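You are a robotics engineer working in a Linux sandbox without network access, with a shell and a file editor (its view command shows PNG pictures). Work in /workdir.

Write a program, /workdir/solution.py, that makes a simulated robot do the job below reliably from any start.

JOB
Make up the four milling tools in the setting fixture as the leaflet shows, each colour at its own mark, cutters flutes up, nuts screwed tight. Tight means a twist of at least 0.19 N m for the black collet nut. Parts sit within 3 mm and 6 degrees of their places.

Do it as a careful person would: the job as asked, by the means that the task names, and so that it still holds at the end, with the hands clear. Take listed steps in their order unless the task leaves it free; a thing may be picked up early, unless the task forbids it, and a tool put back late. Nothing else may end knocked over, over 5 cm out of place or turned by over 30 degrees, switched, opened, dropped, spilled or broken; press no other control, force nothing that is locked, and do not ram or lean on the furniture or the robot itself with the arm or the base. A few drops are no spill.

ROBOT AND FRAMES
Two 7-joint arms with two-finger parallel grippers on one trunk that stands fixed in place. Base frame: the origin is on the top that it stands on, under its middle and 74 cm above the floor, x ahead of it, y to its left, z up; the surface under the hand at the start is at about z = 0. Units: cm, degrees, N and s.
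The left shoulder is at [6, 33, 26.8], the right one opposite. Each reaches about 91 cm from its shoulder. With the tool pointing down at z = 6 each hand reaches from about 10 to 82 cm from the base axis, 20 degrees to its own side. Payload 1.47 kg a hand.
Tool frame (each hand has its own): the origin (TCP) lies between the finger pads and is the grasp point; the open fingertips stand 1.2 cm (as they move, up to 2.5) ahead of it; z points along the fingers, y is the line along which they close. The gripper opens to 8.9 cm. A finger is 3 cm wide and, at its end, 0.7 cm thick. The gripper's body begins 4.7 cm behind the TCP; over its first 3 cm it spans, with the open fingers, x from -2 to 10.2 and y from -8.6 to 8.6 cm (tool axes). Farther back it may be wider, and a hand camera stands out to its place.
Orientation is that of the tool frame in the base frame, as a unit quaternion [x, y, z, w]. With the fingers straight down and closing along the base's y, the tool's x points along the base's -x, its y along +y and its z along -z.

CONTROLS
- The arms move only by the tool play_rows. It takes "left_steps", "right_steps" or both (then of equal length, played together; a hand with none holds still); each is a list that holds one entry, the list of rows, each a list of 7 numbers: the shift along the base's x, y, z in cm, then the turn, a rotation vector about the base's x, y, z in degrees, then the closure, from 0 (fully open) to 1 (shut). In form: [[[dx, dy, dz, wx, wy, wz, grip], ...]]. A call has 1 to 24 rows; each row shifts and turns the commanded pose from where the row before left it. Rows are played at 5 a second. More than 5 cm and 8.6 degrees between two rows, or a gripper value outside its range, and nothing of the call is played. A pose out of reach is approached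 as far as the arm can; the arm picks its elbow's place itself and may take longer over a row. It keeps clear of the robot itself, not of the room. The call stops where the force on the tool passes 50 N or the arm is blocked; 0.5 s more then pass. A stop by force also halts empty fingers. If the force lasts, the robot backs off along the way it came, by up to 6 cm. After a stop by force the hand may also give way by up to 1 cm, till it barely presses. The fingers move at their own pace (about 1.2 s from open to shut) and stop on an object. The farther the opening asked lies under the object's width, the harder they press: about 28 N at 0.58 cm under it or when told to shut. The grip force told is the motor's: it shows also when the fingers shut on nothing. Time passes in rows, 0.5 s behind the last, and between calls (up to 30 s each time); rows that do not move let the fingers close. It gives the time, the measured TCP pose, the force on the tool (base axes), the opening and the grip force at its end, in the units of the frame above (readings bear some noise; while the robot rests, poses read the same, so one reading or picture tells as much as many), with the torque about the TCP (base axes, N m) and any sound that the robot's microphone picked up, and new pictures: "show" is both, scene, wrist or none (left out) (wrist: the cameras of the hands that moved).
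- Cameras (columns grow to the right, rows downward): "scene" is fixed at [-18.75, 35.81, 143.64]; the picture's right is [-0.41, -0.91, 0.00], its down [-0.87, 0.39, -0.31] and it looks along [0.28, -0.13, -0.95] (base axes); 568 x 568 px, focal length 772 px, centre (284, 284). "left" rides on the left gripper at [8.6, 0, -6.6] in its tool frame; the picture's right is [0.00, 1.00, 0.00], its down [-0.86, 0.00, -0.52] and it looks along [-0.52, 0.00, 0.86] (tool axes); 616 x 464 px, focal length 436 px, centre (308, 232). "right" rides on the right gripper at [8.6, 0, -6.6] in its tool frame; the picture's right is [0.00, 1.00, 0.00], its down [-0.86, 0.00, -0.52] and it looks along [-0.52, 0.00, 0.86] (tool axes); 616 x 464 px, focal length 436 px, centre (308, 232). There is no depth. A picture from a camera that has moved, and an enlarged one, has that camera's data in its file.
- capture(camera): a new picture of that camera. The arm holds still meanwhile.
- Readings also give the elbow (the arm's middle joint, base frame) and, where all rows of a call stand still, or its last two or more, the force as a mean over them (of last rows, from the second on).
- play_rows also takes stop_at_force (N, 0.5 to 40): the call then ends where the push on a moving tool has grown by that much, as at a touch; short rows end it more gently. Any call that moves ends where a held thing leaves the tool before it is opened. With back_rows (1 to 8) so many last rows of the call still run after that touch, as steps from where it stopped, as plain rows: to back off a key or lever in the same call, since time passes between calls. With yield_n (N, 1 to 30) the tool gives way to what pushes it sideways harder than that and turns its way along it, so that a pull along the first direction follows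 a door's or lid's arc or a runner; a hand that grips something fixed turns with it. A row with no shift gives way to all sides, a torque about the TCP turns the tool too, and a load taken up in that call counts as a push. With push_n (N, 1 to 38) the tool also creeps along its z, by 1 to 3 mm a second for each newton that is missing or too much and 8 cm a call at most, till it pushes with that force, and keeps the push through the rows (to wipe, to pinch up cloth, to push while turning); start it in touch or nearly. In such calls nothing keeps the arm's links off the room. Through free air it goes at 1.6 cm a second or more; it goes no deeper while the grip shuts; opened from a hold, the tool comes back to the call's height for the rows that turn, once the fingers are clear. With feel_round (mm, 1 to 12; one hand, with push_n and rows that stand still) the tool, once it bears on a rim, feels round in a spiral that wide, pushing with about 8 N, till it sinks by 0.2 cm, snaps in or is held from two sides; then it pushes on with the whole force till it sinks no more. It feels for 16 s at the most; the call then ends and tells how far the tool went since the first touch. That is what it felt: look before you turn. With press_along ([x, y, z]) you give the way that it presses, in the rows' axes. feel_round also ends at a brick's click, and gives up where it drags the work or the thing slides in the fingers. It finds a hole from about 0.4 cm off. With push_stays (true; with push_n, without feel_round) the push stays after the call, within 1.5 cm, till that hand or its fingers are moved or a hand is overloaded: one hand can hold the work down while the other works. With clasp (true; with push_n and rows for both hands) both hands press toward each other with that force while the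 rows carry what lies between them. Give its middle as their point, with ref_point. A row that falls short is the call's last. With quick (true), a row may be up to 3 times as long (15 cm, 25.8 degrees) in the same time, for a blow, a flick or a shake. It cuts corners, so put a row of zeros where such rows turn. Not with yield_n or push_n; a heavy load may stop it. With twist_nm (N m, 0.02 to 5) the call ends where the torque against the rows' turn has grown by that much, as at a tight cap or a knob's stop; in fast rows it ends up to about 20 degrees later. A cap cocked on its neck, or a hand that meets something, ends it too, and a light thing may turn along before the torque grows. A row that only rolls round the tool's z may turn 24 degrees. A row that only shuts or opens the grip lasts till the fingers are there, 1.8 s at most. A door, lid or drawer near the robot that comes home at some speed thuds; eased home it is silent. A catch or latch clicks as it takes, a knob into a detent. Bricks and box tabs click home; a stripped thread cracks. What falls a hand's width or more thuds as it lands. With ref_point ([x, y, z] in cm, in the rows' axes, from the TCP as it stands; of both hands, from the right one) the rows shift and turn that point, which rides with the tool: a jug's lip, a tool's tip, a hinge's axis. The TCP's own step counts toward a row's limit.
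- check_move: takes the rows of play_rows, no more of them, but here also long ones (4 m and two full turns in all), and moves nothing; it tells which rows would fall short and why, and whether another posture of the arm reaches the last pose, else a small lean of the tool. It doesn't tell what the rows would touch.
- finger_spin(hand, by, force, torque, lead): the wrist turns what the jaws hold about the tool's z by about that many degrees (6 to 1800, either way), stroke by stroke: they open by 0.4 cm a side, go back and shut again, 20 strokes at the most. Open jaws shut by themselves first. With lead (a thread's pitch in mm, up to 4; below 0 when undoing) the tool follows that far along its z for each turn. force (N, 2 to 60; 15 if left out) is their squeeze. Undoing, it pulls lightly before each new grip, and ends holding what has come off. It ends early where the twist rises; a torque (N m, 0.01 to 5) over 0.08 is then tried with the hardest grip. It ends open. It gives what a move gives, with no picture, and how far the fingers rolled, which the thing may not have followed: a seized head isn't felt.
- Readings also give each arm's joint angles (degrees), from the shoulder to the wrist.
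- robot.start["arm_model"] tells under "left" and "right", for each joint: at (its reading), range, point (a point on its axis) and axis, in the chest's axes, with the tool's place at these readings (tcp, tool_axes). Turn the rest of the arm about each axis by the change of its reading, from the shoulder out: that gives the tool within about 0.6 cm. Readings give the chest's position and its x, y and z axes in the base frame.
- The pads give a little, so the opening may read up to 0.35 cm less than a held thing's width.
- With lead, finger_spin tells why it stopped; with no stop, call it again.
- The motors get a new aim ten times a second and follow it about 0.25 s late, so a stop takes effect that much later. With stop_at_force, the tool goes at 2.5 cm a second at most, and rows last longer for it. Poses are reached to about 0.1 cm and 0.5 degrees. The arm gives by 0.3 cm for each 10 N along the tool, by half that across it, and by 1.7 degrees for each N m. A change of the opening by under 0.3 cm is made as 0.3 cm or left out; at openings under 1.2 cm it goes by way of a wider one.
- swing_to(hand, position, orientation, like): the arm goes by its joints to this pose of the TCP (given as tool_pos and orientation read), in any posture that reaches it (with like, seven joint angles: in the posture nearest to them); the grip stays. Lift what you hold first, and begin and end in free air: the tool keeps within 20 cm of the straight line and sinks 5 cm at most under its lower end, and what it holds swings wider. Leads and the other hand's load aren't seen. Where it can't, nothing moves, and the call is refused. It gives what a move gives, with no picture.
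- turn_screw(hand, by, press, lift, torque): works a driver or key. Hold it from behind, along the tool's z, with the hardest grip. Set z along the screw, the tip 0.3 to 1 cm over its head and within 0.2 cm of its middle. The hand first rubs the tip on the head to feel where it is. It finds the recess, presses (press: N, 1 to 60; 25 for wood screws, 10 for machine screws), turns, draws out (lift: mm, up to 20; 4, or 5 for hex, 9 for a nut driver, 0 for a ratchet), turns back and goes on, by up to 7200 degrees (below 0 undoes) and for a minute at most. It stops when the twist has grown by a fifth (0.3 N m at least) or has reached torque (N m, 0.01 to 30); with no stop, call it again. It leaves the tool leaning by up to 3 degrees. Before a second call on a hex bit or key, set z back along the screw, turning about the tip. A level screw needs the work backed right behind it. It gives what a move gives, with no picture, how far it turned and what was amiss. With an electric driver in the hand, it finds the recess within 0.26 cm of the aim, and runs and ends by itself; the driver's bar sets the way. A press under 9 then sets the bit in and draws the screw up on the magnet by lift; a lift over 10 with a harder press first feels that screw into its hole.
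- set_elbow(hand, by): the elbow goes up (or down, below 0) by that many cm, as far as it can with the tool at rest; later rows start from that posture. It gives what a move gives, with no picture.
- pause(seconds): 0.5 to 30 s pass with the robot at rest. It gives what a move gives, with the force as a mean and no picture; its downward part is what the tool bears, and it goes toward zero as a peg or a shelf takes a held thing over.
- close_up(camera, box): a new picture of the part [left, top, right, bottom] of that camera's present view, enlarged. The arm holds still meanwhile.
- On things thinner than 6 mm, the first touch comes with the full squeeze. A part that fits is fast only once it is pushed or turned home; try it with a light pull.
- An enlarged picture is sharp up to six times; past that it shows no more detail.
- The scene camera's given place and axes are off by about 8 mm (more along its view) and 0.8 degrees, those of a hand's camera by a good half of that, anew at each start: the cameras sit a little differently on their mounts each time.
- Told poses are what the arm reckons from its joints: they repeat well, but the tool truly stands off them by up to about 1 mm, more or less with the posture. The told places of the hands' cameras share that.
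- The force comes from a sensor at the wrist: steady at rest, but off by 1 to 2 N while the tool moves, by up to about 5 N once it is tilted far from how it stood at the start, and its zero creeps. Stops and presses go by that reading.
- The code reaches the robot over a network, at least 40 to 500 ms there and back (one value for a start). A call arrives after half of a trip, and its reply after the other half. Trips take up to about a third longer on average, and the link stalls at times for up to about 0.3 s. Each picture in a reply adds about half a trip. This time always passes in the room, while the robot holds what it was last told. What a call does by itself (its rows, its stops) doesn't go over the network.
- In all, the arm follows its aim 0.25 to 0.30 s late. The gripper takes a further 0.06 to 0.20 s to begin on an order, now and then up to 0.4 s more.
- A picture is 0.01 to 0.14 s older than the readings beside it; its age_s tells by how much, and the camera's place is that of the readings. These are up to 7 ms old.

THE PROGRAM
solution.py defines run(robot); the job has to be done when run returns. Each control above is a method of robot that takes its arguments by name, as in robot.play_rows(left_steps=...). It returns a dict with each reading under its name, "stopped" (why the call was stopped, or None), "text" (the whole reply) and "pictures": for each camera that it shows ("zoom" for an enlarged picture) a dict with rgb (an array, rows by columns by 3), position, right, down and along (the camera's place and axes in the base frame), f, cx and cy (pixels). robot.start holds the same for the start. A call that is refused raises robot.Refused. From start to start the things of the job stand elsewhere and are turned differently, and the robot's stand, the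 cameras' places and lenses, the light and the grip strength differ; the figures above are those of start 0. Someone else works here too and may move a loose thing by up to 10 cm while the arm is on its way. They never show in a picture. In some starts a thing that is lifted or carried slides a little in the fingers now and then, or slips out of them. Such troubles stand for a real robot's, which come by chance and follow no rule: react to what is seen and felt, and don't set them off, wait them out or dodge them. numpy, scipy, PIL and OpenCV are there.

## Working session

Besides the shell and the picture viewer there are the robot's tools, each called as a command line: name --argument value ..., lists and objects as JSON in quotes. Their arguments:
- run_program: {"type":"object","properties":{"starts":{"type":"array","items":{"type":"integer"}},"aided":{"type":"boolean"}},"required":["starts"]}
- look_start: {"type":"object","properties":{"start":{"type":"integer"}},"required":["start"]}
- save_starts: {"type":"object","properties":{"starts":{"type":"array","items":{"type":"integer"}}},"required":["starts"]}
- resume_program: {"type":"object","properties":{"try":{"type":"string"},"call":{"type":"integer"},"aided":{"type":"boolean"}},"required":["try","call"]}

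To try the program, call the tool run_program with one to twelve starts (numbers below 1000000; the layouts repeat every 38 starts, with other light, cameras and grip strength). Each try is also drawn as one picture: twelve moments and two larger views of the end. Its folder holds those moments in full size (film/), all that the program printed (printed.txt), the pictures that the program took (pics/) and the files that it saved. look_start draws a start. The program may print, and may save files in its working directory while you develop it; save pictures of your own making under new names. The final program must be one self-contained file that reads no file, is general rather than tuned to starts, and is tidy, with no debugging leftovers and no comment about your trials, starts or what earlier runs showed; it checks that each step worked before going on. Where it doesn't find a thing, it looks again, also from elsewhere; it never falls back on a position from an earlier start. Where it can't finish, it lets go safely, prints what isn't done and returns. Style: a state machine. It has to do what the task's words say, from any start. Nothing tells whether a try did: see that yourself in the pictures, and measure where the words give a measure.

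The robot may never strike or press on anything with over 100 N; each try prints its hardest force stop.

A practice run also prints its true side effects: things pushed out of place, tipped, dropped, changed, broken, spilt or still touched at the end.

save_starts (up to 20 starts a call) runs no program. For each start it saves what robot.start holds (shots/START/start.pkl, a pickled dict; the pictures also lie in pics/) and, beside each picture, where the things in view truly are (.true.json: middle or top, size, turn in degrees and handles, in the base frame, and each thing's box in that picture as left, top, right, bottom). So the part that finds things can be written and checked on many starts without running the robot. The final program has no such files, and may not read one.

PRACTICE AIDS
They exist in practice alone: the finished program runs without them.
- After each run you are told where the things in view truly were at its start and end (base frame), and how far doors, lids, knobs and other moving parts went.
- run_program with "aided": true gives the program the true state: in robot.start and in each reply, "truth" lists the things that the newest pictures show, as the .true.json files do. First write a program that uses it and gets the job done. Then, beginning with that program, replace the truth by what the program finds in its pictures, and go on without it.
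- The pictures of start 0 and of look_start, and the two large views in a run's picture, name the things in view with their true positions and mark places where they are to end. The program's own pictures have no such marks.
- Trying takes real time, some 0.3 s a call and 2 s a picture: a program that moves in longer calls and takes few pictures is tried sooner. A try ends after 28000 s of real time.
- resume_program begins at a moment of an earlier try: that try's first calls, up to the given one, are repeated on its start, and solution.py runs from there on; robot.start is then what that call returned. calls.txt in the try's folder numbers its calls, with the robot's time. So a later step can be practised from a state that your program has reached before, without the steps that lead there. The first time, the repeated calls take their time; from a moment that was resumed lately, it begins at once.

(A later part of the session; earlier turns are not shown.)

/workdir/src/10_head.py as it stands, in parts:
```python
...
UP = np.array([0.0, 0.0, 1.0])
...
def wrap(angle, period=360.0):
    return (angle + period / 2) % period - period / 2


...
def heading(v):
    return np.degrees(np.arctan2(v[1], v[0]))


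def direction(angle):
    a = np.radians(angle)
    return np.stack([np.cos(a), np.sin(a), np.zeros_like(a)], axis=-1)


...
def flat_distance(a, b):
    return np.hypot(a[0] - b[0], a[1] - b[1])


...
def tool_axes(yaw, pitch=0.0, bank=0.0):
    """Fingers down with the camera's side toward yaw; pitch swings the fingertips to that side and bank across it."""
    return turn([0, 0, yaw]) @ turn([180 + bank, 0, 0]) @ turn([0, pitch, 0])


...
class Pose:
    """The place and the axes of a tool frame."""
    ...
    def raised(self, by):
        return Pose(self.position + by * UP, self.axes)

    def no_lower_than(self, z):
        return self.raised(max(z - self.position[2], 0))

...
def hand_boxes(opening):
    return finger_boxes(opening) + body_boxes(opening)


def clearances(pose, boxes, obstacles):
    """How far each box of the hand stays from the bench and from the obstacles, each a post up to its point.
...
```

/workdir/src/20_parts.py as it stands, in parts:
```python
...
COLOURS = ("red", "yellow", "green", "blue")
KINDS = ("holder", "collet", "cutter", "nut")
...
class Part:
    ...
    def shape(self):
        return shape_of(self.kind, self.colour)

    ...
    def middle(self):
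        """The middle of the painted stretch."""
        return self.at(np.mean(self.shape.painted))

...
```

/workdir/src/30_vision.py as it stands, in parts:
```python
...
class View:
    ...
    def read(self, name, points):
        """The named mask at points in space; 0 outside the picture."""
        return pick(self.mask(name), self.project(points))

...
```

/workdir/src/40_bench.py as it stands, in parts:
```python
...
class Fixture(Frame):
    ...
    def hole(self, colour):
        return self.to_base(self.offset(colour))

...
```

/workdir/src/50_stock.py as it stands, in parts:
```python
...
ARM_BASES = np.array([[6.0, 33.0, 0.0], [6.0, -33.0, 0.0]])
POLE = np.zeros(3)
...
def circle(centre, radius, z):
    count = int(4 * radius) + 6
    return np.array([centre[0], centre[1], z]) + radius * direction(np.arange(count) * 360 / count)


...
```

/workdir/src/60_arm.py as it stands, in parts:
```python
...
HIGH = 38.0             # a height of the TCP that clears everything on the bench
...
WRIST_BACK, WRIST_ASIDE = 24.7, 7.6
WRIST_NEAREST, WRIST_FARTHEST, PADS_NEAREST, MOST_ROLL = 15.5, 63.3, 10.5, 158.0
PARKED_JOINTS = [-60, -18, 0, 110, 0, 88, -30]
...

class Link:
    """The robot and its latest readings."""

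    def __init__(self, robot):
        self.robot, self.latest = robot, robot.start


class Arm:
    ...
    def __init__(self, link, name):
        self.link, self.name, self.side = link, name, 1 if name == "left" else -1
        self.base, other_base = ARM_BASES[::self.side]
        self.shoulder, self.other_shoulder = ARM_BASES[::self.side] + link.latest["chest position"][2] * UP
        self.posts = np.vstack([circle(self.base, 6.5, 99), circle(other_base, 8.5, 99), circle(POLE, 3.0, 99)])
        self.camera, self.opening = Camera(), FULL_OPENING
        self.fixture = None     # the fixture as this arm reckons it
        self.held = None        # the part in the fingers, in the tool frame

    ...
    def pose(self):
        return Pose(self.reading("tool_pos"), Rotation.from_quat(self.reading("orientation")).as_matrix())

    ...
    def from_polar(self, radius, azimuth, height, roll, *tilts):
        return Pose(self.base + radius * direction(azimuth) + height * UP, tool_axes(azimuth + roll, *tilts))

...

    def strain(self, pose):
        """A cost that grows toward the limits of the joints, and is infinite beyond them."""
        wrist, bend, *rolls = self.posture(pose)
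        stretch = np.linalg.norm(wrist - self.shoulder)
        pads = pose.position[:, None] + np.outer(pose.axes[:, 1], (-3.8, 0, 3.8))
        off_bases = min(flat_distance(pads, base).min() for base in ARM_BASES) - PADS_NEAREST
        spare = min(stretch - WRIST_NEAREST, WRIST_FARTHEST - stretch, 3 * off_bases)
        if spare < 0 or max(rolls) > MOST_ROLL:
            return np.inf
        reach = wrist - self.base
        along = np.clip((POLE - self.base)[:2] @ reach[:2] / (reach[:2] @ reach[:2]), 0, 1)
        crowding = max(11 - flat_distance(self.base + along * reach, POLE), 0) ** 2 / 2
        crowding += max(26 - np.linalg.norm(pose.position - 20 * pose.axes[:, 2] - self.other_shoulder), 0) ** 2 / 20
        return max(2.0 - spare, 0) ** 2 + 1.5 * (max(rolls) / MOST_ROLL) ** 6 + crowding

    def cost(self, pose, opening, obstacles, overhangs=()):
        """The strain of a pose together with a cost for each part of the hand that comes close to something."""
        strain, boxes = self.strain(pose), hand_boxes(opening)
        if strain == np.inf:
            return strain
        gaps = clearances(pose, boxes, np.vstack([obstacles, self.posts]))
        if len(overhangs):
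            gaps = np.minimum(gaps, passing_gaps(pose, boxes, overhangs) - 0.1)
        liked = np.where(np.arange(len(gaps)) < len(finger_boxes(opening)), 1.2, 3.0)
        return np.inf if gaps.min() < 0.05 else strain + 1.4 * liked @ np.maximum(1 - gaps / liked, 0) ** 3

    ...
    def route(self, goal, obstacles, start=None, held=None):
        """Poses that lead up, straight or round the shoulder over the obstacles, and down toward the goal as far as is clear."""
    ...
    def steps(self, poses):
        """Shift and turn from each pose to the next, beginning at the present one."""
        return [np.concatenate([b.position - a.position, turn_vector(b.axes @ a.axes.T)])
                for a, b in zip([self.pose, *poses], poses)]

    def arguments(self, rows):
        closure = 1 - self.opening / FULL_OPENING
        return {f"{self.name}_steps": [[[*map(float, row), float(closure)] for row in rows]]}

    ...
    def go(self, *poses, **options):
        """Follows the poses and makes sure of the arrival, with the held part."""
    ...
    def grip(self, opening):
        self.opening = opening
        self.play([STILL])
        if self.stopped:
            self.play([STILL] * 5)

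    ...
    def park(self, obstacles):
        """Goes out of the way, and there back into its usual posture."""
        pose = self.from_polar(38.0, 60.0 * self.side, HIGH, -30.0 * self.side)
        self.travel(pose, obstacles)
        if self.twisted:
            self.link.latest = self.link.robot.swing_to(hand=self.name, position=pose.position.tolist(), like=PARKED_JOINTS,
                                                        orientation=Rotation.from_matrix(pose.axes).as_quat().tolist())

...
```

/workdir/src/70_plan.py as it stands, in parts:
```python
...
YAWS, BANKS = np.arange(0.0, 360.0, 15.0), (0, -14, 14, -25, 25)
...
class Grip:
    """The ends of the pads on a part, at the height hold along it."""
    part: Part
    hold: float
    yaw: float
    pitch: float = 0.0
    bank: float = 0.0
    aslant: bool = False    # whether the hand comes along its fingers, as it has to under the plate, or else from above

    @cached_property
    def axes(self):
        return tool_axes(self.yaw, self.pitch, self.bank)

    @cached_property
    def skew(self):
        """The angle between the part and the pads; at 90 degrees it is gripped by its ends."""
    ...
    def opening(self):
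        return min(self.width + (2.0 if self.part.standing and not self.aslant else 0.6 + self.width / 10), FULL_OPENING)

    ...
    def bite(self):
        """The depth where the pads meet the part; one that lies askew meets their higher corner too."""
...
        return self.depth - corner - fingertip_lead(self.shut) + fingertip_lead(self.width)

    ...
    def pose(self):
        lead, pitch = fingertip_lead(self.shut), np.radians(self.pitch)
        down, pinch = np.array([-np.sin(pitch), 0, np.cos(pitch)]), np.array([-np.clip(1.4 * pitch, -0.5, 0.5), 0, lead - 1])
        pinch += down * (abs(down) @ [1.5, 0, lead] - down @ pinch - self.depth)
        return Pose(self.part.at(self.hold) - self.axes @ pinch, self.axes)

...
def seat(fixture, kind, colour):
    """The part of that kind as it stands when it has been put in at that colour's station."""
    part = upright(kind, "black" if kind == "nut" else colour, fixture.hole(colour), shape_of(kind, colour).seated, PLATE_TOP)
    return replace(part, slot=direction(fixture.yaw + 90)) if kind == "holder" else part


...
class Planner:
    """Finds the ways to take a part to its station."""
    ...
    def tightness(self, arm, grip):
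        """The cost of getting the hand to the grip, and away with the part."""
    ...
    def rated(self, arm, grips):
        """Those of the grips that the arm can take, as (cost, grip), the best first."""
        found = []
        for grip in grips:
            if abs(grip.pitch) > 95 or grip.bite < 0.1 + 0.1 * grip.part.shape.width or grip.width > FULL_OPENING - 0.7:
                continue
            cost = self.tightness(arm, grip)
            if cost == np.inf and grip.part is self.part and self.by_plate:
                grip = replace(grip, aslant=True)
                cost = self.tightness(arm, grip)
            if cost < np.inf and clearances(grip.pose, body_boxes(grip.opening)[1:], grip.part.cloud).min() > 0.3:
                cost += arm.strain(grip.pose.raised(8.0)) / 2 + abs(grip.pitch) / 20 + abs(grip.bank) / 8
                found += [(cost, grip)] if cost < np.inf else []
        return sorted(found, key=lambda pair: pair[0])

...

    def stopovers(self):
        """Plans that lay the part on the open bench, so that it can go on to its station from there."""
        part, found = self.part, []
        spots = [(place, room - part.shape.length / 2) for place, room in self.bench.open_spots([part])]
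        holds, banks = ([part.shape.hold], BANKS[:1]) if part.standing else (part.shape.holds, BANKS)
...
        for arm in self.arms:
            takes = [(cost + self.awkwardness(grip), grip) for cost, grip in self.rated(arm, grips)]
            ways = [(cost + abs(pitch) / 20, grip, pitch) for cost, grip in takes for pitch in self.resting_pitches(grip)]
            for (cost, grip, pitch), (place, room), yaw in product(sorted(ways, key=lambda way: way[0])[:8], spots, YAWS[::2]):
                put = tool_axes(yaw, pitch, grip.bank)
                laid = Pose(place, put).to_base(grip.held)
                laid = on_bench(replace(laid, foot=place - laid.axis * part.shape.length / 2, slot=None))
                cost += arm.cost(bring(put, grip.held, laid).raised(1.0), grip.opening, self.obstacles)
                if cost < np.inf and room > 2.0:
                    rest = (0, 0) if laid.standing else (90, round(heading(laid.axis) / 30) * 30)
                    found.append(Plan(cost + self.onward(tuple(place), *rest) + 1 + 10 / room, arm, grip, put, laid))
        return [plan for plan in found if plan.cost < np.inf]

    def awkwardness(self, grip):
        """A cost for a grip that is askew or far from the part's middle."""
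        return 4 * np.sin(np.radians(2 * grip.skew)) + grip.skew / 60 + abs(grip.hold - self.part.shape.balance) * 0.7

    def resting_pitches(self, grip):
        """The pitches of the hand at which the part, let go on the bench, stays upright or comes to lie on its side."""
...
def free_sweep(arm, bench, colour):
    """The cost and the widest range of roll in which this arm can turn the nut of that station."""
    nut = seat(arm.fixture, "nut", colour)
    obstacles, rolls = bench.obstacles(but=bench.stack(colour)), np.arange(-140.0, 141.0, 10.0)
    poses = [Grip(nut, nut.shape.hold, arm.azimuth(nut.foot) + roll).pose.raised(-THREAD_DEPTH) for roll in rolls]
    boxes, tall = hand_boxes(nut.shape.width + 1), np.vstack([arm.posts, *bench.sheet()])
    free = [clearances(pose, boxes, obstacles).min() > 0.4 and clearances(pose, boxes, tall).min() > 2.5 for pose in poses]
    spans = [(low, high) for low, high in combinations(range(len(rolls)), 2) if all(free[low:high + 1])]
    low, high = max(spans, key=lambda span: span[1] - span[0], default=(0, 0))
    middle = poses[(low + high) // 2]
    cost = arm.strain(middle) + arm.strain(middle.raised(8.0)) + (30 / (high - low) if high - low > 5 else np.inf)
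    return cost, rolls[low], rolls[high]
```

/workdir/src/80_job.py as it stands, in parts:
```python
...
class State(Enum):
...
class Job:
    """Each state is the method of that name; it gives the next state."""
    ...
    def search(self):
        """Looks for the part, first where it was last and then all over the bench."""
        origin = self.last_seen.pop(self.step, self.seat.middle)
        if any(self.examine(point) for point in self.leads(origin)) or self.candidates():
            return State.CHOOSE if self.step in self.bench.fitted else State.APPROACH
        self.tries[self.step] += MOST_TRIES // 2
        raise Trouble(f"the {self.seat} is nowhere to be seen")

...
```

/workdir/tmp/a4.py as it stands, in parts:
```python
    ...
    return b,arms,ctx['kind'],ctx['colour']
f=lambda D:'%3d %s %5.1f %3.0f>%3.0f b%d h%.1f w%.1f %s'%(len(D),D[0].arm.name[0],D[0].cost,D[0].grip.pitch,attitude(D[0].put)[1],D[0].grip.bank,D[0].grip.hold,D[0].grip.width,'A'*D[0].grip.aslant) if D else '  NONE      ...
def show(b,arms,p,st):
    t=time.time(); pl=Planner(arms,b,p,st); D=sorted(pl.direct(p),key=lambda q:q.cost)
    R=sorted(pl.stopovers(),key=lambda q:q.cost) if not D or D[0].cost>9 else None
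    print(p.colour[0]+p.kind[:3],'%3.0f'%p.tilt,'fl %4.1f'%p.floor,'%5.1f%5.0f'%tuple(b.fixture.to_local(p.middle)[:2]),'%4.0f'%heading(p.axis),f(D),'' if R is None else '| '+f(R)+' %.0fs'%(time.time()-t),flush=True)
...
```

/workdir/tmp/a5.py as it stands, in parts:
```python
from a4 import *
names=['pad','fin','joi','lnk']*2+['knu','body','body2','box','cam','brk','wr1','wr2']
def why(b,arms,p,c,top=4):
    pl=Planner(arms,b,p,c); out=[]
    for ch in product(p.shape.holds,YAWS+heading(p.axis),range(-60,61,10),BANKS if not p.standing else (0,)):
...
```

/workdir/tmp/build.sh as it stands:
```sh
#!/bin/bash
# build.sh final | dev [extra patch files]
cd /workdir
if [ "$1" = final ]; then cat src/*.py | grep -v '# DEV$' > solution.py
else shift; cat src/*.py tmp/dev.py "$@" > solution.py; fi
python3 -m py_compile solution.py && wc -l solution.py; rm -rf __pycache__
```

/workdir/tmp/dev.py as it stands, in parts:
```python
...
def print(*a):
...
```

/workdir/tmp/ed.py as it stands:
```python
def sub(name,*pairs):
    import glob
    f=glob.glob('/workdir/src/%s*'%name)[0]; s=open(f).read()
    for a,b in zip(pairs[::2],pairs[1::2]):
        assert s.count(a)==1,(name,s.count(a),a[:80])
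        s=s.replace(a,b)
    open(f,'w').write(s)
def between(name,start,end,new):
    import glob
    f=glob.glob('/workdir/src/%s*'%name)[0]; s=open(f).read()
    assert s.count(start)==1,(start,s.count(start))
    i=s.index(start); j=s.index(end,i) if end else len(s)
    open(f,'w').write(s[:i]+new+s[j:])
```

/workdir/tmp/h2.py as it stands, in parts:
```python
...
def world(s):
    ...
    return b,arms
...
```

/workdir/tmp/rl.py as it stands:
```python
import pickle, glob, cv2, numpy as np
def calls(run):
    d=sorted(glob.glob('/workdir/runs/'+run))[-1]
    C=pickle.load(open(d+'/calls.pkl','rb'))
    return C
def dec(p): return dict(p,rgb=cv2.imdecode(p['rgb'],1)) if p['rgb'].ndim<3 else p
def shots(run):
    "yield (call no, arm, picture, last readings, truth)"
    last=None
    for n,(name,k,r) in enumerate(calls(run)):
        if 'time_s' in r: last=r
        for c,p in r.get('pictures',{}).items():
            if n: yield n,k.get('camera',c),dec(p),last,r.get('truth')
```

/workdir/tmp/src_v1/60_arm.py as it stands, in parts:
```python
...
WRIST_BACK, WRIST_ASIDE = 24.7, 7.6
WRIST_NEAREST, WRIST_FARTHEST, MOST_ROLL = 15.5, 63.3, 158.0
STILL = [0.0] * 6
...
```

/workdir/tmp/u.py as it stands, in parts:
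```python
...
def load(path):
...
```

```bash
cd /workdir/tmp; cat p_self.py; cat k1.py k2.py | head -40; ls ../runs | awk -F_ '{printf "%s ", $0}' | sed 's/_start/:/g'
```

```text
def survey(s):
    import re
    for s.arm in sorted(s.arms, key=lambda arm: -arm.side * arm.pose.position[1]):
        s.arm.go(s.arm.pose.no_lower_than(HIGH)); s.travel(s.arm.park())
    arm=s.arms[1]; out=[]
    arm.opening=6.2
    arm.go(*arm.route(arm.from_polar(34,-50,HIGH,0),np.zeros((0,3))))
    arm.link.latest=_SPY.set_elbow(hand='right',by=15)
    R=[27,24,22,20,19,18,17,16,15,14,13,12,11.5,11,10.5,10,9.5,9,8.5,8,7]
    for z in (3.6,9,16):
      for roll in (0,-30,45,-60,90,-120,135,-150):
        for pitch in (-60,-45,-30,-15,0,15,30,45):
            P=[arm.from_polar(34,-50,25,roll,0),arm.from_polar(34,-50,z,roll,pitch)]+[arm.from_polar(r,-50,z,roll,pitch) for r in R]
            t=_SPY._r.check_move(**arm.arguments(arm.steps(P)))['text']
            m=re.search(r'short: row (\d+)',t); k=int(m.group(1)) if m else 99
            out.append((z,roll,pitch,([50,34]+R)[k-1] if k<99 else 0,t))
    _pickle.dump(out,open('self.pkl','wb'))
    return State.DONE
Job.survey=survey
from lib import *
class L: latest={'chest position':[0,0,26.8]}
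A={n:Arm(L,n) for n in('left','right')}
rows=[]
for run in ['015_start105','015_start106','015_start108','015_start110','015_start117','016_start124']:
    for name,k,r in calls(run):
        if 'time_s' not in r: continue
        n='left' if 'left_steps' in k or k.get('hand')=='left' else 'right'; a=A[n]
        pose=Pose(np.array(r[n+'_tool_pos']),Rotation.from_quat(r[n+'_orientation']).as_matrix())
        w,b,j5,j7=a.posture(pose); j=r[n+'_joint angles']
        aside=(np.array(r[n+'_elbow'])-a.base)@direction(a.azimuth(w)+90)
        rows.append([aside,b,j[5],j5,abs(j[4]),j7,abs(j[6]),flat_distance(pose.position,a.base),pose.position[2],yaw_and_pitch(pose.axes)[1],a.strain(pose),np.linalg.norm(w-a.shoulder),j[3]])
R=np.array(rows); print(len(R),'aside pct',np.percentile(abs(R[:,0]),[50,75,90,99]))
for lo,hi in((0,2),(2,6),(6,12),(12,40)):
    S=R[(abs(R[:,0])>=lo)&(abs(R[:,0])<hi)]
    print(lo,hi,len(S),[np.percentile(abs(S[:,i]-S[:,i+1]),[50,90,100]).round() for i in(1,3,5)])
print(R[np.argsort(R[:,2])[:200:16]].round(1))
print(R[R[:,10]>5][::4].round(1)[:12])
t=time.time()
for _ in range(1000): a.strain(pose)
print(time.time()-t)
from lib import *
class L: latest={'chest position':[0,0,26.8]}
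a=Arm(L,'left')
for z,p in ((3,45),(3,60),(3,-30),(3,30),(15,-45),(15,-30),(15,60),(15,90)):
    print('z',z,'pitch',p,'clear',clearances(Pose(np.array([0,0,z]),tool_axes(0,p)),hand_boxes(2.6),np.zeros((0,3))).round(1)[[0,6,8,9,10,11,12]])
    for r in (15,25,35,45,55,65,75):
        s=''
        for roll in range(0,181,20):
            pose=a.from_polar(r,0,z,roll,p); w,b,j5,j7=a.posture(pose)
            s+=' %3d/%3d/%3d'%(j5,b,j7) if a.strain(pose)<np.inf else '      -     '
        print(r,s)
002:1 004:0 005:0 006:0 007:38 008:38 009:38 010:0 010:10 010:25 010:30 011:0 011:10 012:0 012:10 013:101 013:102 013:103 013:104 015:105 015:106 015:107 015:108 015:109 015:110 015:111 015:112 015:113 015:115 015:116 015:117 016:118 016:119 016:120 016:121 016:122 016:124 017:144 018:1 019:1 020:1 021:1 022:125 022:126 022:127 022:128 023:125 024:125 025:125 025:126 025:127 025:128 026:125 026:129 026:130 026:131 
```

```bash
cd /workdir/tmp; cat > p_self.py <<'E'
def survey(s):
    import re
    for s.arm in sorted(s.arms, key=lambda arm: -arm.side * arm.pose.position[1]):
        s.arm.go(s.arm.pose.no_lower_than(HIGH)); s.park()
    rng=np.random.default_rng(1); out=[]; E=np.zeros((0,3))
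    R=[22,19,17,16,15,14,13,12.5,12,11.5,11,10.5,10,9.5,9,8.5,8,7.5,7]
    def probe(arm,P,tag):
        t=_SPY._r.check_move(**arm.arguments(arm.steps(P)))['text']
        m=re.search(r'short: row (\d+)',t); k=int(m.group(1)) if m else 99
        out.append((arm.name,arm.opening,tag,k,[(p.position,p.axes) for p in P],t))
    arm=s.arms[1]
    arm.go(*arm.route(arm.from_polar(34,-30,HIGH,0),E))
    for opening in (0.0,5.0,6.2):
      arm.grip(opening)
      for _ in range(130):
        az,z,roll,pitch=rng.uniform(-50,50),3.2,rng.uniform(-160,160),rng.uniform(-60,0)
        if abs(roll)>100: pitch=-pitch
        P=[arm.from_polar(34,az,25,roll,0),arm.from_polar(30,az,z,roll,pitch)]+[arm.from_polar(r,az,z,roll,pitch) for r in R]
        probe(arm,P,(az,z,roll,pitch))
    s.arm=arm; s.park(); other=arm; arm=s.arms[0]
    arm.go(*arm.route(arm.from_polar(45,-50,HIGH,0),E))
    for opening in (0.0,5.0):
      arm.grip(opening)
      for _ in range(130):
        az,z,roll,pitch=rng.uniform(-10,70),3.2,rng.uniform(-150,150),rng.uniform(-10,35)
        if abs(roll)>100: pitch=-pitch
        axes=tool_axes(-78+roll,pitch)
        P=[arm.from_polar(50,-60,25,roll,0)]+[Pose(other.base+r*direction(az)+z*UP,axes) for r in [24]+R]
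        probe(arm,P,(az,z,roll,pitch))
    _pickle.dump(out,open('self.pkl','wb'))
    return State.DONE
Job.survey=survey
E
./build.sh dev tmp/p_self.py
```

```text
2094 solution.py
```

run_program --starts '[1]' --aided true

```text
start 1: the program ran to its end; ended at 129 s after 663 calls; force stops 0; side effects: none; picture: runs/027_start1/film.png
truly, at the start (base frame, cm): red tool holder middle [40.1, 56.4, 6.8], turned -33.0 degrees; red collet middle [33.3, -21.9, 2.3], turned -101.0 degrees; red milling cutter middle [44.8, -26.5, 4.8], turned -99.0 degrees; yellow tool holder middle [32.5, 51.7, 6.8], turned -98.0 degrees; yellow collet middle [31.3, -32.5, 2.3], turned -101.0 degrees; yellow milling cutter middle [46.6, -15.8, 4.8], turned -99.0 degrees; green tool holder middle [44.9, 48.8, 6.8], turned 12.0 degrees; green collet middle [34.3, -16.6, 2.3], turned -101.0 degrees; green milling cutter middle [45.7, -21.1, 4.8], turned -99.0 degrees; blue tool holder middle [37.2, 44.0, 6.8], turned -48.0 degrees; blue collet middle [32.3, -27.2, 2.3], turned -101.0 degrees; blue milling cutter middle [47.4, -10.5, 4.8], turned -99.0 degrees; black collet nut middle [13.5, 2.8, 1.3], turned 59.0 degrees; black collet nut middle [12.3, -11.0, 1.3], turned 83.0 degrees; black collet nut middle [14.1, -17.7, 1.3], turned 77.0 degrees; black collet nut middle [20.3, -33.1, 1.3], turned 55.0 degrees
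truly, at the end (base frame, cm): red tool holder middle [40.1, 56.4, 6.8], turned -33.0 degrees; red collet middle [33.3, -21.9, 2.3], turned -101.0 degrees; red milling cutter middle [44.8, -26.5, 4.8], turned -99.0 degrees; yellow tool holder middle [32.5, 51.7, 6.8], turned -98.0 degrees; yellow collet middle [31.3, -32.5, 2.3], turned -101.0 degrees; yellow milling cutter middle [46.6, -15.8, 4.8], turned -99.0 degrees; green tool holder middle [44.9, 48.8, 6.8], turned 12.0 degrees; green collet middle [34.3, -16.6, 2.3], turned -101.0 degrees; green milling cutter middle [45.7, -21.1, 4.8], turned -99.0 degrees; blue tool holder middle [37.2, 44.0, 6.8], turned -48.0 degrees; blue collet middle [32.3, -27.2, 2.3], turned -101.0 degrees; blue milling cutter middle [47.4, -10.5, 4.8], turned -99.0 degrees; black collet nut middle [13.5, 2.8, 1.3], turned 59.0 degrees; black collet nut middle [12.3, -11.0, 1.3], turned 83.0 degrees; black collet nut middle [14.1, -17.7, 1.3], turned 77.0 degrees; black collet nut middle [20.3, -33.1, 1.3], turned 55.0 degrees
Not done: red holder not fitted, yellow holder not fitted, green holder not fitted, blue holder not fitted, red collet not fitted, yellow collet not fitted, greREAL 497 CPU 2
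```

```bash
cd /workdir/tmp; cat > a7.py <<'E'
from lib import *
import re
D=pickle.load(open('../runs/027_start1/self.pkl','rb')); B=ARM_BASES[1]
rows=[]
for name,op,tag,k,P,t in D:
    m=re.search(r'\(row \d+: ([^;]*); short by ([\d.]+) cm',t)
    why=m.group(1) if m else 'ok'; 
    r=flat_distance(P[k-1][0],B) if k<99 else 0; rp=flat_distance(P[k-2][0],B) if 1<k<99 else 0
    rows.append((name,op,tag,k,why,r,rp,P,float(m.group(2)) if m else 0))
if __name__=='__main__':
  print(Counter((r[0],r[4]) for r in rows))
  for name in('right','left'):
   for op in (0,5.0,6.2):
    S=[r for r in rows if r[0]==name and r[1]==op and ('body' in r[4] or 'other' in r[4] or r[4]=='ok')]
    S.sort(key=lambda r:abs(r[2][2]))
    if S: print(name,op,' '.join('%s%.0f/%.0f:%g'%('a%.0f '%r[2][0]*(name=='left'),r[2][2],r[2][3],round(r[6],1)) for r in S[::2]))
E
python3 a7.py
```

```text
Counter({('right', "the arm would meet the robot's body"): 323, ('left', 'the arm would meet the other arm'): 175, ('left', "the arm would meet the robot's body"): 77, ('right', 'joint 4 at its end (1 is at the shoulder)'): 52, ('right', 'joint 4, 7 at its end (1 is at the shoulder)'): 12, ('left', 'the arm is stretched'): 8, ('right', 'joint 2, 4 at its end (1 is at the shoulder)'): 3})
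right 0 0/-55:11 1/-59:11 3/-15:11 5/-42:10 -7/-37:10 9/-32:9.5 -11/-54:10.5 16/-27:10 -18/-47:10.5 -24/-25:10 -26/-55:10.5 -29/-27:9.5 34/-58:11 -36/-40:10 37/-58:11 39/-53:10 -41/-31:10 43/-37:9.5 -45/-54:10 45/-37:10 48/-25:9.5 53/-33:10.5 59/-51:10 -60/-35:11 62/-29:11.5 72/-28:11 -76/-35:11 -77/-44:12 -80/-54:12 81/-40:11.5 -82/-30:12.5 83/-58:12.5 -89/-26:14 90/-45:14 -92/-52:13 -95/-43:12.5 -100/20:15 -103/22:14 107/39:12 -109/2:19 -112/31:11.5 -119/37:11 120/32:34 123/20:34 136/20:34 -139/2:19 -140/54:10.5 -141/22:13 -143/47:9.5 148/28:12.5 -154/55:11 155/60:11 -158/21:15
right 5.0 1/-46:10 -1/-54:10.5 -1/-48:10 -5/-39:9.5 -11/-44:10.5 -17/-16:10.5 18/-35:10 24/-52:11.5 26/-11:13 -30/-42:11 31/-30:11 33/-22:11 -35/-28:11 36/-58:12 40/-25:11.5 -44/-7:16 -45/-55:12.5 -48/-37:11.5 -54/-40:12 56/-35:11.5 -58/-12:15 -60/-45:11.5 -61/-29:12.5 -65/-25:14 68/-48:12 70/-58:12.5 70/-36:13 -71/-17:15 -73/-39:12.5 73/-52:12.5 76/-38:14 -84/-12:19 -88/-50:15 97/-43:15 -101/10:19 103/42:12 -107/41:14 -113/8:19 -116/15:15 118/48:12 -119/29:12 120/52:0 125/1:34 130/59:12 131/15:13 133/51:12 136/56:12.5 136/57:12.5 138/46:12 148/44:11 152/44:10.5
right 6.2 -3/-20:9.5 -4/-57:10.5 5/-14:11.5 -6/-41:10 6/-5:17 -12/-10:14 13/-35:10 14/-32:10 -18/-56:11.5 -21/-43:10 -24/-17:10.5 -27/-38:11 30/-25:10 34/-47:11.5 37/-29:11 -40/-15:12 -42/-59:12 44/-28:12 -45/-15:12.5 -49/-11:15 49/-23:11.5 51/-36:12.5 -55/-52:12.5 56/-12:15 58/-46:12.5 -59/-48:12.5 -63/-44:12.5 75/-40:14 81/-22:16 86/-46:15 86/-43:15 -87/-24:16 -91/-41:16 -94/-52:16 96/-21:19 97/-32:16 -101/46:14 105/43:14 -108/18:15 -112/15:16 113/51:13 116/38:22 -117/12:16 -122/58:13 -122/47:12.5 123/0:0 125/55:12.5 -125/29:12 129/43:12 135/35:15 139/2:30 -140/24:12.5 -143/23:13 144/48:11 145/11:30 146/4:30 152/11:15 155/6:17
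left 0 a4 -1/20:16 a-5 3/18:17 a9 -5/24:14 a23 -7/25:12 a17 -9/35:12 a50 10/34:10.5 a16 -11/6:16 a-3 -12/15:15 a30 -14/1:17 a17 -19/3:16 a52 -23/33:11 a40 24/21:12.5 a40 26/35:12.5 a-5 30/10:19 a58 32/34:11 a50 -37/29:12 a14 -40/23:11.5 a-9 41/4:19 a70 43/8:14 a60 44/14:12.5 a34 44/22:19 a10 45/15:22 a14 -46/20:12.5 a41 50/28:14 a50 53/10:19 a61 55/17:12.5 a48 -61/11:16 a20 -68/21:14 a3 70/-10:11.5 a37 71/5:19 a70 -73/15:12 a67 -76/-4:19 a-1 -79/-7:22 a24 -80/-9:22 a50 84/-9:15 a47 -89/33:10.5 a2 91/-0:15 a39 -92/6:16 a34 -94/-6:22 a22 97/8:22 a37 100/-33:9.5 a43 -100/3:17 a58 -105/5:17 a-8 -108/-3:22 a45 110/-29:9.5 a46 110/5:22 a32 -112/10:14 a19 114/3:17 a35 -119/-34:17 a60 119/-35:9 a-9 -120/-14:22 a35 123/-31:9.5 a28 -124/-15:22 a51 -125/-19:14 a45 128/-12:12.5 a58 -128/-23:12.5 a-2 -132/-4:19 a46 -133/-31:13 a43 -134/-16:17 a29 138/4:19 a62 -140/-4:17 a17 141/5:19 a53 -144/8:19
left 5.0 a21 2/21:15 a7 -7/27:15 a57 8/8:15 a69 -9/27:12 a16 11/11:17 a65 -12/-4:19 a15 15/1:16 a45 -18/12:13 a19 -19/3:16 a22 22/19:17 a69 -25/35:10.5 a10 -27/18:13 a45 30/19:15 a57 32/22:13 a68 35/-0:17 a66 40/13:13 a55 -43/11:16 a12 46/26:24 a18 48/17:22 a-7 50/20:24 a41 -51/-1:19 a44 52/16:19 a56 54/20:15 a61 -55/24:12.5 a52 -57/7:16 a54 58/-2:19 a61 60/14:15 a24 -63/-3:19 a56 70/33:16 a69 76/28:15 a34 -79/7:17 a66 -80/17:11.5 a24 81/35:33.8 a31 -81/1:19 a16 -84/33:11.5 a1 -85/5:17 a37 -88/26:12.5 a-6 -91/-7:22 a50 -92/-5:22 a9 93/-5:14 a56 97/7:22 a14 98/16:24 a29 98/-6:15 a63 -99/10:15 a22 -101/-27:33.8 a48 104/-5:16 a42 -105/1:19 a33 -107/-7:22 a40 111/-5:16 a16 -115/-31:33.8 a52 118/-5:16 a65 123/-28:10 a61 -124/-2:19 a39 125/-16:11.5 a31 -128/-24:22 a16 132/-5:15 a19 -133/-16:22 a-7 -134/-9:19 a2 -136/-10:19 a34 136/4:19 a53 -138/-30:15 a38 -139/-9:19 a-0 -143/-17:22
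```

```bash
cd /workdir/tmp; cat > a8.py <<'E'
from a7 import *
S=[r for r in rows if r[0]=='right' and 'body' in r[4] and 3<r[3]<99]
print(np.percentile([r[8] for r in S],[5,25,50,75,95]))
def mid(r):
    (p,a),(q,_)=r[7][r[3]-2],r[7][r[3]-1]
    return Pose((p+q)/2,a),np.linalg.norm(p-q)/2
for nm,S in (('own',S),('other',[r for r in rows if r[0]=='left' and ('other' in r[4]) and 3<r[3]<99]),('leftbody',[r for r in rows if r[0]=='left' and ('body' in r[4]) and 3<r[3]<99])):
  M=[(mid(r),r[1]) for r in S]
  POS=np.array([m[0][0].position for m in M]); AX=np.array([m[0][0].axes for m in M]); OP=np.array([m[1] for m in M]); TOL=np.array([m[0][1] for m in M])
  def gap(x):
    g=[]
    for (px,py,k,pz,R) in x[2:].reshape(-1,5):
        for s in (-1,1):
            p=POS+AX[:,:,0]*px+AX[:,:,1]*(s*(py+k*OP))[:,None]+AX[:,:,2]*pz-B
            g.append(np.sqrt(p[:,0]**2+p[:,1]**2+(p[:,2]-np.clip(p[:,2],x[0],max(x[0],x[1])))**2)-R)
    return np.min(g,axis=0)
  rng=np.random.default_rng(0)
  for n in (1,2,3):
    best=None
    for _ in range(12):
        x0=np.r_[5,25,np.ravel([[0,rng.uniform(0,4),rng.uniform(0,.5),rng.uniform(-20,2),rng.uniform(10,14)] for _ in range(n)])]
        r=least_squares(lambda x:np.r_[gap(x)/(TOL+.1),0.02*(x-x0)],x0,loss='soft_l1')
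        if best is None or r.cost<best.cost: best=r
    print(nm,len(M),n,round(best.cost),best.x[:2],best.x[2:].reshape(-1,5).round(1).tolist(),np.percentile(abs(gap(best.x)),[50,90,99]))
E
python3 a8.py
```

```text
[0.3 0.4 0.6 0.7 1. ]
own 305 1 10 [200.29  25.  ] [[0.0, 2.3, -1.1, -0.1, 197.3]] [0.04 0.14 0.45]
own 305 2 9 [137.51  25.  ] [[0.2, 2.4, -0.1, -10.7, 124.7], [-0.0, 2.1, -1.0, 0.0, 134.7]] [0.04 0.12 0.35]
own 305 3 9 [137.34  25.  ] [[0.2, 2.4, -0.1, -10.9, 124.4], [-0.0, -2.1, 1.0, 0.0, 134.5], [0.0, 2.2, 0.3, -15.7, 12.1]] [0.04 0.12 0.35]
other 155 1 9 [179.53  25.  ] [[-0.1, -3.5, 1.3, -3.5, 173.4]] [0.12 0.5  0.65]
other 155 2 9 [179.46  25.  ] [[-0.1, -3.5, 1.3, -3.5, 173.3], [0.0, 2.2, 0.3, -1.3, 10.6]] [0.12 0.5  0.65]
other 155 3 90 [ 5.   24.97] [[2.2, 0.1, 0.1, -23.0, 15.0], [-1.2, 1.0, -0.1, -19.8, 15.0], [-0.8, 2.3, 0.3, -15.9, 12.1]] [0.71 1.94 2.58]
leftbody 77 1 97 [ 5. 25.] [[1.6, 0.0, 0.3, -5.4, 12.7]] [0.6  2.11 3.56]
leftbody 77 2 23 [15.88 25.  ] [[8.6, 0.0, -0.1, -9.9, 9.1], [-0.3, 2.8, 0.3, -2.1, 14.4]] [0.25 0.75 1.11]
leftbody 77 3 23 [16.13 25.  ] [[1.8, 0.5, 1.6, -0.3, 6.8], [8.6, -0.0, -0.1, -9.9, 9.1], [-0.3, 2.9, 0.3, -2.1, 14.6]] [0.25 0.75 1.11]
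```

```bash
cd /workdir/tmp; sed -i 's/np.clip(p\[:,2\],x\[0\],max(x\[0\],x\[1\]))/np.clip(p[:,2],np.clip(x[0],0,10),max(10,x[1]))/' a8.py; python3 a8.py
```

```text
[0.3 0.4 0.6 0.7 1. ]
own 305 1 391 [10. 25.] [[0.2, 1.5, -0.8, -0.6, 12.1]] [0.61 2.29 6.42]
own 305 2 186 [10. 25.] [[-0.0, 0.5, 0.5, 1.4, 11.9], [1.1, 1.2, 0.0, -14.8, 15.7]] [0.27 1.35 3.38]
own 305 3 112 [10.24 25.  ] [[-0.0, 0.3, 0.5, 1.5, 11.9], [0.1, -8.6, -0.5, -0.3, 7.8], [1.5, 0.0, -0.0, -20.7, 17.7]] [0.2  0.86 2.53]
other 155 1 103 [ 9.03 25.  ] [[-0.0, -0.0, 0.0, -20.1, 16.2]] [0.77 1.96 3.02]
other 155 2 98 [ 9.51 25.  ] [[0.2, -0.0, 0.0, -21.5, 16.2], [-0.6, 2.1, -0.2, -1.6, 11.8]] [0.75 1.83 2.79]
other 155 3 90 [ 5.   24.97] [[2.2, 0.1, 0.1, -23.0, 15.0], [-1.2, 1.0, -0.1, -19.8, 15.0], [-0.8, 2.3, 0.3, -15.9, 12.1]] [0.71 1.94 2.58]
leftbody 77 1 97 [ 5. 25.] [[1.6, 0.0, 0.3, -5.4, 12.7]] [0.6  2.11 3.56]
leftbody 77 2 28 [10.35 25.  ] [[8.5, -0.0, -0.1, -9.5, 9.0], [-0.4, 2.2, 0.3, -3.5, 10.9]] [0.28 0.79 0.99]
leftbody 77 3 28 [ 7.9 25. ] [[8.4, 0.0, -0.1, -9.5, 9.0], [-0.2, -1.2, -0.3, -5.2, 11.2], [0.0, 0.3, 0.4, -18.1, 11.6]] [0.28 0.79 1.01]
```

```bash
cd /workdir/tmp; cat > a8.py <<'E'
from a7 import *
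def ends(r): return Pose(*r[7][r[3]-2]),Pose(*r[7][r[3]-1])
S=[r for r in rows if ('body' in r[4] or 'other' in r[4]) and 3<r[3]<99]
OK=np.array([ends(r)[0].position for r in S]); BAD=np.array([ends(r)[1].position for r in S]); AX=np.array([ends(r)[0].axes for r in S]); OP=np.array([r[1] for r in S]); LEFT=np.array([r[0]=='left' for r in S])
def gaps(x,POS):
    g=[]
    for (px,py,k,pz,R) in x.reshape(-1,5):
        g.append(np.min([flat_distance((POS+AX[:,:,0]*px+AX[:,:,1]*(s*(py+k*OP))[:,None]+AX[:,:,2]*pz).T,B)-R for s in(-1,1)],axis=0))
    return np.array(g)
def viol(x): return np.minimum(gaps(x,OK).min(axis=0),0)+np.maximum(gaps(x,BAD).min(axis=0),0)
x0=np.ravel([[0,.3,.5,1.5,8.4],[0,2.2,.3,-2.5,10.9],[0,0,0,-20,16.2],[8.5,0,0,-9.5,9]])
r=least_squares(lambda x:np.r_[viol(x),0.03*(x-x0)],x0,loss='soft_l1',f_scale=.2); x=r.x
print(x.reshape(-1,5)); v=viol(x)
for m in (LEFT,~LEFT): print(np.percentile(v[m],[0,2,10,90,98,100]))
print(Counter(gaps(x,BAD).argmin(axis=0)))
for i in np.argsort(-abs(v))[:8]: print(S[i][:2],np.round(S[i][2]),S[i][5:7],round(v[i],2),gaps(x,BAD)[:,i])
E
python3 a8.py
```

```text
[[  0.05   0.46   0.52   2.6    8.19]
 [  0.18   3.26   0.35  -4.17   9.68]
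 [  0.02  -0.     0.08 -21.32  16.49]
 [  8.85  -0.21   0.1   -9.38   8.7 ]]
[-3.18 -2.42 -1.08  0.17  0.58  0.92]
[-1.12 -0.57 -0.18  0.5   1.55  6.13]
Counter({np.int64(2): 218, np.int64(0): 159, np.int64(1): 102, np.int64(3): 58})
('right', 6.2) [ 35.   3. 116.  38.] (np.float64(19.0), np.float64(22.0)) 6.13 [ 6.79  6.13 10.52  9.38]
('left', 0.0) [61.  3. 55. 17.] (np.float64(12.000000000000002), np.float64(12.499999999999998)) -3.18 [ 3.47 -1.01 -3.62  4.99]
('left', 0.0) [  35.    3. -119.  -34.] (np.float64(16.000000000000004), np.float64(17.0)) -3.11 [ 8.37  2.24 -3.81  3.9 ]
('left', 0.0) [60.  3. 44. 14.] (np.float64(12.0), np.float64(12.500000000000002)) -2.73 [ 3.33 -0.82 -3.2   4.34]
('left', 0.0) [  51.    3. -125.  -19.] (np.float64(13.0), np.float64(14.000000000000002)) -2.63 [ 4.61 -0.21 -3.49  5.95]
('left', 0.0) [33.  3. 42. 27.] (np.float64(13.0), np.float64(13.999999999999998)) -2.49 [ 4.88 -0.33 -3.23  5.76]
('left', 0.0) [41.  3. 50. 28.] (np.float64(13.000000000000002), np.float64(14.000000000000002)) -2.38 [ 4.9  -0.35 -3.1   5.63]
('right', 0.0) [ 29.   3. -99. -12.] (np.float64(19.0), np.float64(22.0)) 2.36 [10.44  5.95  2.36 11.41]
```

```bash
cd /workdir/tmp; cat > e1.py <<'E'
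from ed import *
sub('60','''WRIST_NEAREST, WRIST_FARTHEST, PADS_NEAREST, MOST_ROLL = 15.5, 63.3, 10.5, 158.0''','''WRIST_NEAREST, WRIST_FARTHEST, MOST_ROLL = 15.5, 63.3, 158.0''',
'''class Link:''','''def guarded_points(opening):
    """Points of the hand, and how far the robot keeps each of them from the column under either shoulder."""
    points = [(0, side * y, z) for y, z in ((0.45 + opening / 2, 2.6), (3.3 + 0.35 * opening, -4.2)) for side in (-1, 1)]
    return np.array(points + [(8.9, 0, -9.4), (0, 0, -21)]), np.array([8.2, 8.2, 9.7, 9.7, 8.7, 15.5])


class Link:''',
'''        self.base, other_base = ARM_BASES[::self.side]
        self.shoulder, self.other_shoulder = ARM_BASES[::self.side] + link.latest["chest position"][2] * UP
        self.posts = np.vstack([circle(self.base, 6.5, 99), circle(other_base, 8.5, 99), circle(POLE, 3.0, 99)])
''','''        self.base = ARM_BASES[::self.side][0]
        self.shoulder = self.base + link.latest["chest position"][2] * UP
        self.posts = np.vstack([circle(base, 6.3, 99) for base in ARM_BASES] + [circle(POLE, 3.0, 99)])
''','def strain(self, pose):','def strain(self, pose, opening):',
'''        pads = pose.position[:, None] + np.outer(pose.axes[:, 1], (-3.8, 0, 3.8))
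        off_bases = min(flat_distance(pads, base).min() for base in ARM_BASES) - PADS_NEAREST
        spare = min(stretch - WRIST_NEAREST, WRIST_FARTHEST - stretch, 3 * off_bases)
''','''        points, berths = guarded_points(opening)
        offsets = pose.position + points @ pose.axes.T - ARM_BASES[:, None]
        offsets[..., 2] = np.maximum(offsets[..., 2] - self.shoulder[2], 0)
        spare = min(stretch - WRIST_NEAREST, WRIST_FARTHEST - stretch, 2 * (np.linalg.norm(offsets, axis=2) - berths).min())
''','''        crowding += max(26 - np.linalg.norm(pose.position - 20 * pose.axes[:, 2] - self.other_shoulder), 0) ** 2 / 20
''','','self.strain(pose), hand','self.strain(pose, opening), hand')
sub('70','arm.strain(grip.pose.raised(8.0))','arm.strain(grip.pose.raised(8.0), grip.opening)',
'''    cost = arm.strain(middle) + arm.strain(middle.raised(8.0)) + (30 / (high - low) if high - low > 5 else np.inf)
    return cost, rolls''','''    strain = sum(arm.strain(middle.raised(by), nut.shape.width) for by in (0.0, 8.0))
    return strain + (30 / (high - low) if high - low > 5 else np.inf), rolls''',
'(2.0 if self.part.standing and not self.aslant else 0.6 + self.width / 10)','(1.2 if self.part.standing else 0.6 + self.width / 10)',
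'''        """The depth where the pads meet the part; one that lies askew meets their higher corner too."""
        corner = 2.5 * abs(np.sin(np.radians(self.pitch))) * (7 < self.skew < 83)
        return self.depth - corner -''','''        """The depth where the pads meet the part; one that lies askew may get wedged under a sloping edge of theirs."""
        skew, pitch, slope = np.radians([self.skew, self.pitch, wrap(self.pitch, 90)])
        wedged = self.skew < 83 and np.sin(skew) > max(0.6 * abs(np.tan(slope)), 0.12)
        return self.depth - wedged * 2.5 * abs(np.sin(pitch)) -''')
E
python3 e1.py; python3 a4.py; python3 h2.py | cut -c1-110
```

```text
rcut  90 fl  0.0   6.6  -32  -95   NONE              | 413 r  18.2   0>  0 b0 h6.0 w1.4  3s
gcut  90 fl  0.0   4.0  -12  124   NONE              |   NONE              2s
bcut  90 fl  0.0   6.6  -12   72   NONE              |  30 l  34.9  40> 40 b0 h7.6 w3.1  3s
ycut  90 fl  0.0   5.3   -5   51   NONE              |  41 l  35.2  30> 30 b0 h7.6 w1.6  3s
bnut   0 fl  0.0 -12.1  -12    0   NONE              |   NONE              0s
bnut  90 fl  0.0  -7.2  -18   77   NONE              |   NONE              2s
28 [9, 18, 19, 20, 21, 22, 23, 24, 25, 35]
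 0
 1
 2
 3
 4
 5 bnu r 3 r14 -48/-30>-62;
 6
 7 gnu r 4 r11 -0/-30>15;
 8 rnu l 4 r61 -28/10>-28; ynu r 4 r13 -34/-30>5;
10
11 ynu l 4 r65 81/-20>100; gnu r 4 r13 -34/-30>14;
12
13 rnu NONE
14
15
16 rnu NONE gnu r 4 r12 22/-30>30;
17
26
27
28 rnu l 5 r59 143/-30>122;
29
30 rnu r 3 r15 5/-20>6;
31 rnu r 8 r12 -65/-40>-39; ynu r 4 r15 -4/-30>16;
32 gnu l 3 r58 128/-20>89;
33
34
36
37 rnu l 4 r60 77/0>77; gnu r 4 r11 -5/-30>14;
```

```bash
cd /workdir/tmp; cat > a6.py <<'E'
from a5 import *
from h2 import world
for s in (13,16):
  b,arms=world(s)
  for k,c in product(KINDS[:3],COLOURS): b.fitted[k,c]=seat(b.fixture,k,c)
  b.loose=[p for p in b.loose if p.kind=='nut']
  p=min(b.loose,key=lambda p:flat_distance(p.foot,b.fixture.hole('red')))
  print([p.foot.round(1) for p in b.loose],p.foot, b.fixture.origin, [r.mean(axis=0) for r in b.racks])
  pl=Planner(arms,b,p,'red')
  for a in arms:
    out=[]
    for yaw,pitch in product(range(0,360,5),range(-75,76,5)):
      g=Grip(p,1.3,yaw,pitch); B=hand_boxes(g.opening)
      if a.strain(g.pose,g.opening)<np.inf:
        q=clearances(g.pose,B,np.vstack([pl.obstacles,a.posts])); out.append((q[4:].min() if q.min()>0.05 else q.min(),yaw,pitch,names[q.argmin()],a.strain(g.pose,5.4),a.strain(g.pose.raised(8),5.4),pl.tightness(a,g)))
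    for o in sorted(out,reverse=True)[:6]: print(a.name,'%.2f y%d p%d %s %.1f %.1f %.1f'%o)
E
python3 a6.py
```

```text
[array([ 20.1, -29.2,   0. ]), array([ 17.2, -46.2,   0. ]), array([ 14.7, -53.8,   0. ]), array([ 15.6, -60.9,   0. ])] [ 20.1 -29.2   0. ] [ 28.94 -14.98   7.8 ] [array([22.4 , 15.77,  7.8 ]), array([ 31.84, -54.  ,   1.8 ]), array([ 43.83, -54.71,   2.8 ])]
left -0.07 y160 p5 cam 1.2 1.2 inf
left -0.16 y160 p10 knu 0.5 0.4 inf
left -0.31 y155 p5 knu 1.3 0.5 inf
left -0.31 y335 p-5 knu 0.8 0.0 inf
left -0.46 y165 p10 cam 1.5 1.5 inf
left -0.47 y165 p15 wr1 0.4 0.4 inf
right -1.00 y265 p30 joi 4.1 1.0 inf
right -1.00 y85 p-30 joi 2.7 0.0 inf
right -1.08 y80 p-35 body 0.0 0.0 inf
right -1.10 y320 p-30 body 0.0 0.0 inf
right -1.11 y320 p-25 lnk 3.4 0.0 inf
right -1.11 y140 p25 lnk 4.9 1.2 inf
[array([ 16.9, -27.2,   0. ]), array([ 13.1, -42.2,   0. ]), array([ 25.7, -42.7,   0. ]), array([ 22. , -59.8,   0. ])] [ 16.9 -27.2   0. ] [ 29.05 -15.01   7.8 ] [array([23.66, 17.91,  7.8 ]), array([ 34.  , -49.55,   1.8 ]), array([ 44.8 , -49.47,   2.8 ])]
left 0.91 y155 p20 pad 2.4 2.3 7.7
left 0.91 y155 p15 body2 4.4 4.4 8.5
left 0.58 y160 p20 cam 0.7 0.7 6.8
left 0.58 y160 p15 cam 1.6 1.6 5.6
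left -0.03 y165 p25 wr1 0.5 0.5 inf
left -0.10 y165 p20 cam 1.2 1.1 inf
right -0.11 y95 p-40 knu 1.3 1.3 inf
right -0.17 y95 p-35 knu 3.1 3.1 inf
right -0.24 y95 p-45 cam 0.2 0.2 inf
right -0.24 y100 p-45 cam 2.5 2.5 inf
right -0.40 y90 p-35 knu 0.6 0.6 inf
right -0.40 y90 p-40 knu 0.1 0.1 inf
```

```bash
cd /workdir/tmp; cat > e1.py <<'E'
from ed import *
sub('70','''    aslant: bool = False ''','''    offset: float = 0.0     # of the part from the middle of the pads, toward the camera's side
    aslant: bool = False ''',
'''        down, pinch = np.array([-np.sin(pitch), 0, np.cos(pitch)]), np.array([-np.clip(1.4 * pitch, -0.5, 0.5), 0, lead - 1])
''','''        aside = self.offset * max(np.cos(2 * pitch), 0) - np.clip(1.4 * pitch, -0.5, 0.5)
        down, pinch = np.array([-np.sin(pitch), 0, np.cos(pitch)]), np.array([np.clip(aside, -1, 1), 0, lead - 1])
''','''        holds, banks = ([part.shape.hold], BANKS[:1]) if part.standing else (part.shape.holds, BANKS)
        grips = [Grip(part, *choice) for choice in product(holds, YAWS + heading(part.axis), range(-30, 61, 10), banks)]
        for arm in self.arms:
            takes = [(cost + self.awkwardness(grip), grip) for cost, grip in self.rated(arm, grips)]
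            ways = [(cost + abs(pitch) / 20, grip, pitch) for cost, grip in takes for pitch in self.resting_pitches(grip)]
''','''        holds, banks = ([part.shape.hold], BANKS[:1]) if part.standing else (part.shape.holds, BANKS)
        yaws, pitches, offsets = (np.arange(0, 360, 5), range(-50, 61, 5), (0, -1, 1)) if thorough else (YAWS, range(-30, 61, 10), [0])
        for arm in self.arms:
            takes = self.rated(arm, (Grip(part, *choice) for choice in product(holds, yaws + heading(part.axis), pitches, banks, offsets)))
            ways = [(cost + self.awkwardness(grip) + abs(pitch) / 20, grip, pitch)
                    for cost, grip in takes for pitch in self.resting_pitches(grip)]
''','def stopovers(self):','def stopovers(self, thorough):',
'''        """A cost for a grip that is askew or far from the part's middle."""
        return 4 * np.sin(np.radians(2 * grip.skew)) + grip.skew / 60 + abs(grip.hold - self.part.shape.balance) * 0.7
''','''        """A cost for a grip that is askew, or off the middle of the part or of the pads."""
        askew = 4 * np.sin(np.radians(2 * grip.skew)) + grip.skew / 60
        return askew + abs(grip.hold - self.part.shape.balance) * 0.7 + abs(grip.offset)
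''')
s=open('a4.py').read().replace("sorted(pl.stopovers(),","sorted(pl.stopovers(False) or pl.stopovers(True),").replace("'A'*D[0].grip.aslant","'A'*D[0].grip.aslant+'o'*abs(D[0].grip.offset>0 or D[0].grip.offset<0)"); open('a4.py','w').write(s)
E
python3 e1.py; python3 a4.py; cat > a6.py <<'E'
from a5 import *
from h2 import world
for s in (13,16):
  b,arms=world(s)
  for k,c in product(KINDS[:3],COLOURS): b.fitted[k,c]=seat(b.fixture,k,c)
  b.loose=[p for p in b.loose if p.kind=='nut']
  p=min(b.loose,key=lambda p:flat_distance(p.foot,b.fixture.hole('red')))
  show(b,arms,p,'red')
E
python3 a6.py
```

```text
rcut  90 fl  0.0   6.6  -32  -95   NONE              | 413 r  18.2   0>  0 b0 h6.0 w1.4  4s
gcut  90 fl  0.0   4.0  -12  124   NONE              |   NONE              52s
bcut  90 fl  0.0   6.6  -12   72   NONE              |  30 l  34.9  40> 40 b0 h7.6 w3.1  3s
ycut  90 fl  0.0   5.3   -5   51   NONE              |  41 l  35.2  30> 30 b0 h7.6 w1.6  3s
bnut   0 fl  0.0 -12.1  -12    0   NONE              | 285 l   9.9  15> 15 b0 h1.3 w4.2  4s
bnut  90 fl  0.0  -7.2  -18   77   NONE              |  84 l  28.5  -5> -5 b0 h1.3 w3.0 o 28s
bnut   0 fl  0.0  -8.8  -14    0   NONE              |   NONE              10s
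bnut   0 fl  0.0 -12.2  -12    0   NONE              | 311 l   9.7  15> 15 b0 h1.3 w4.2  4s
```

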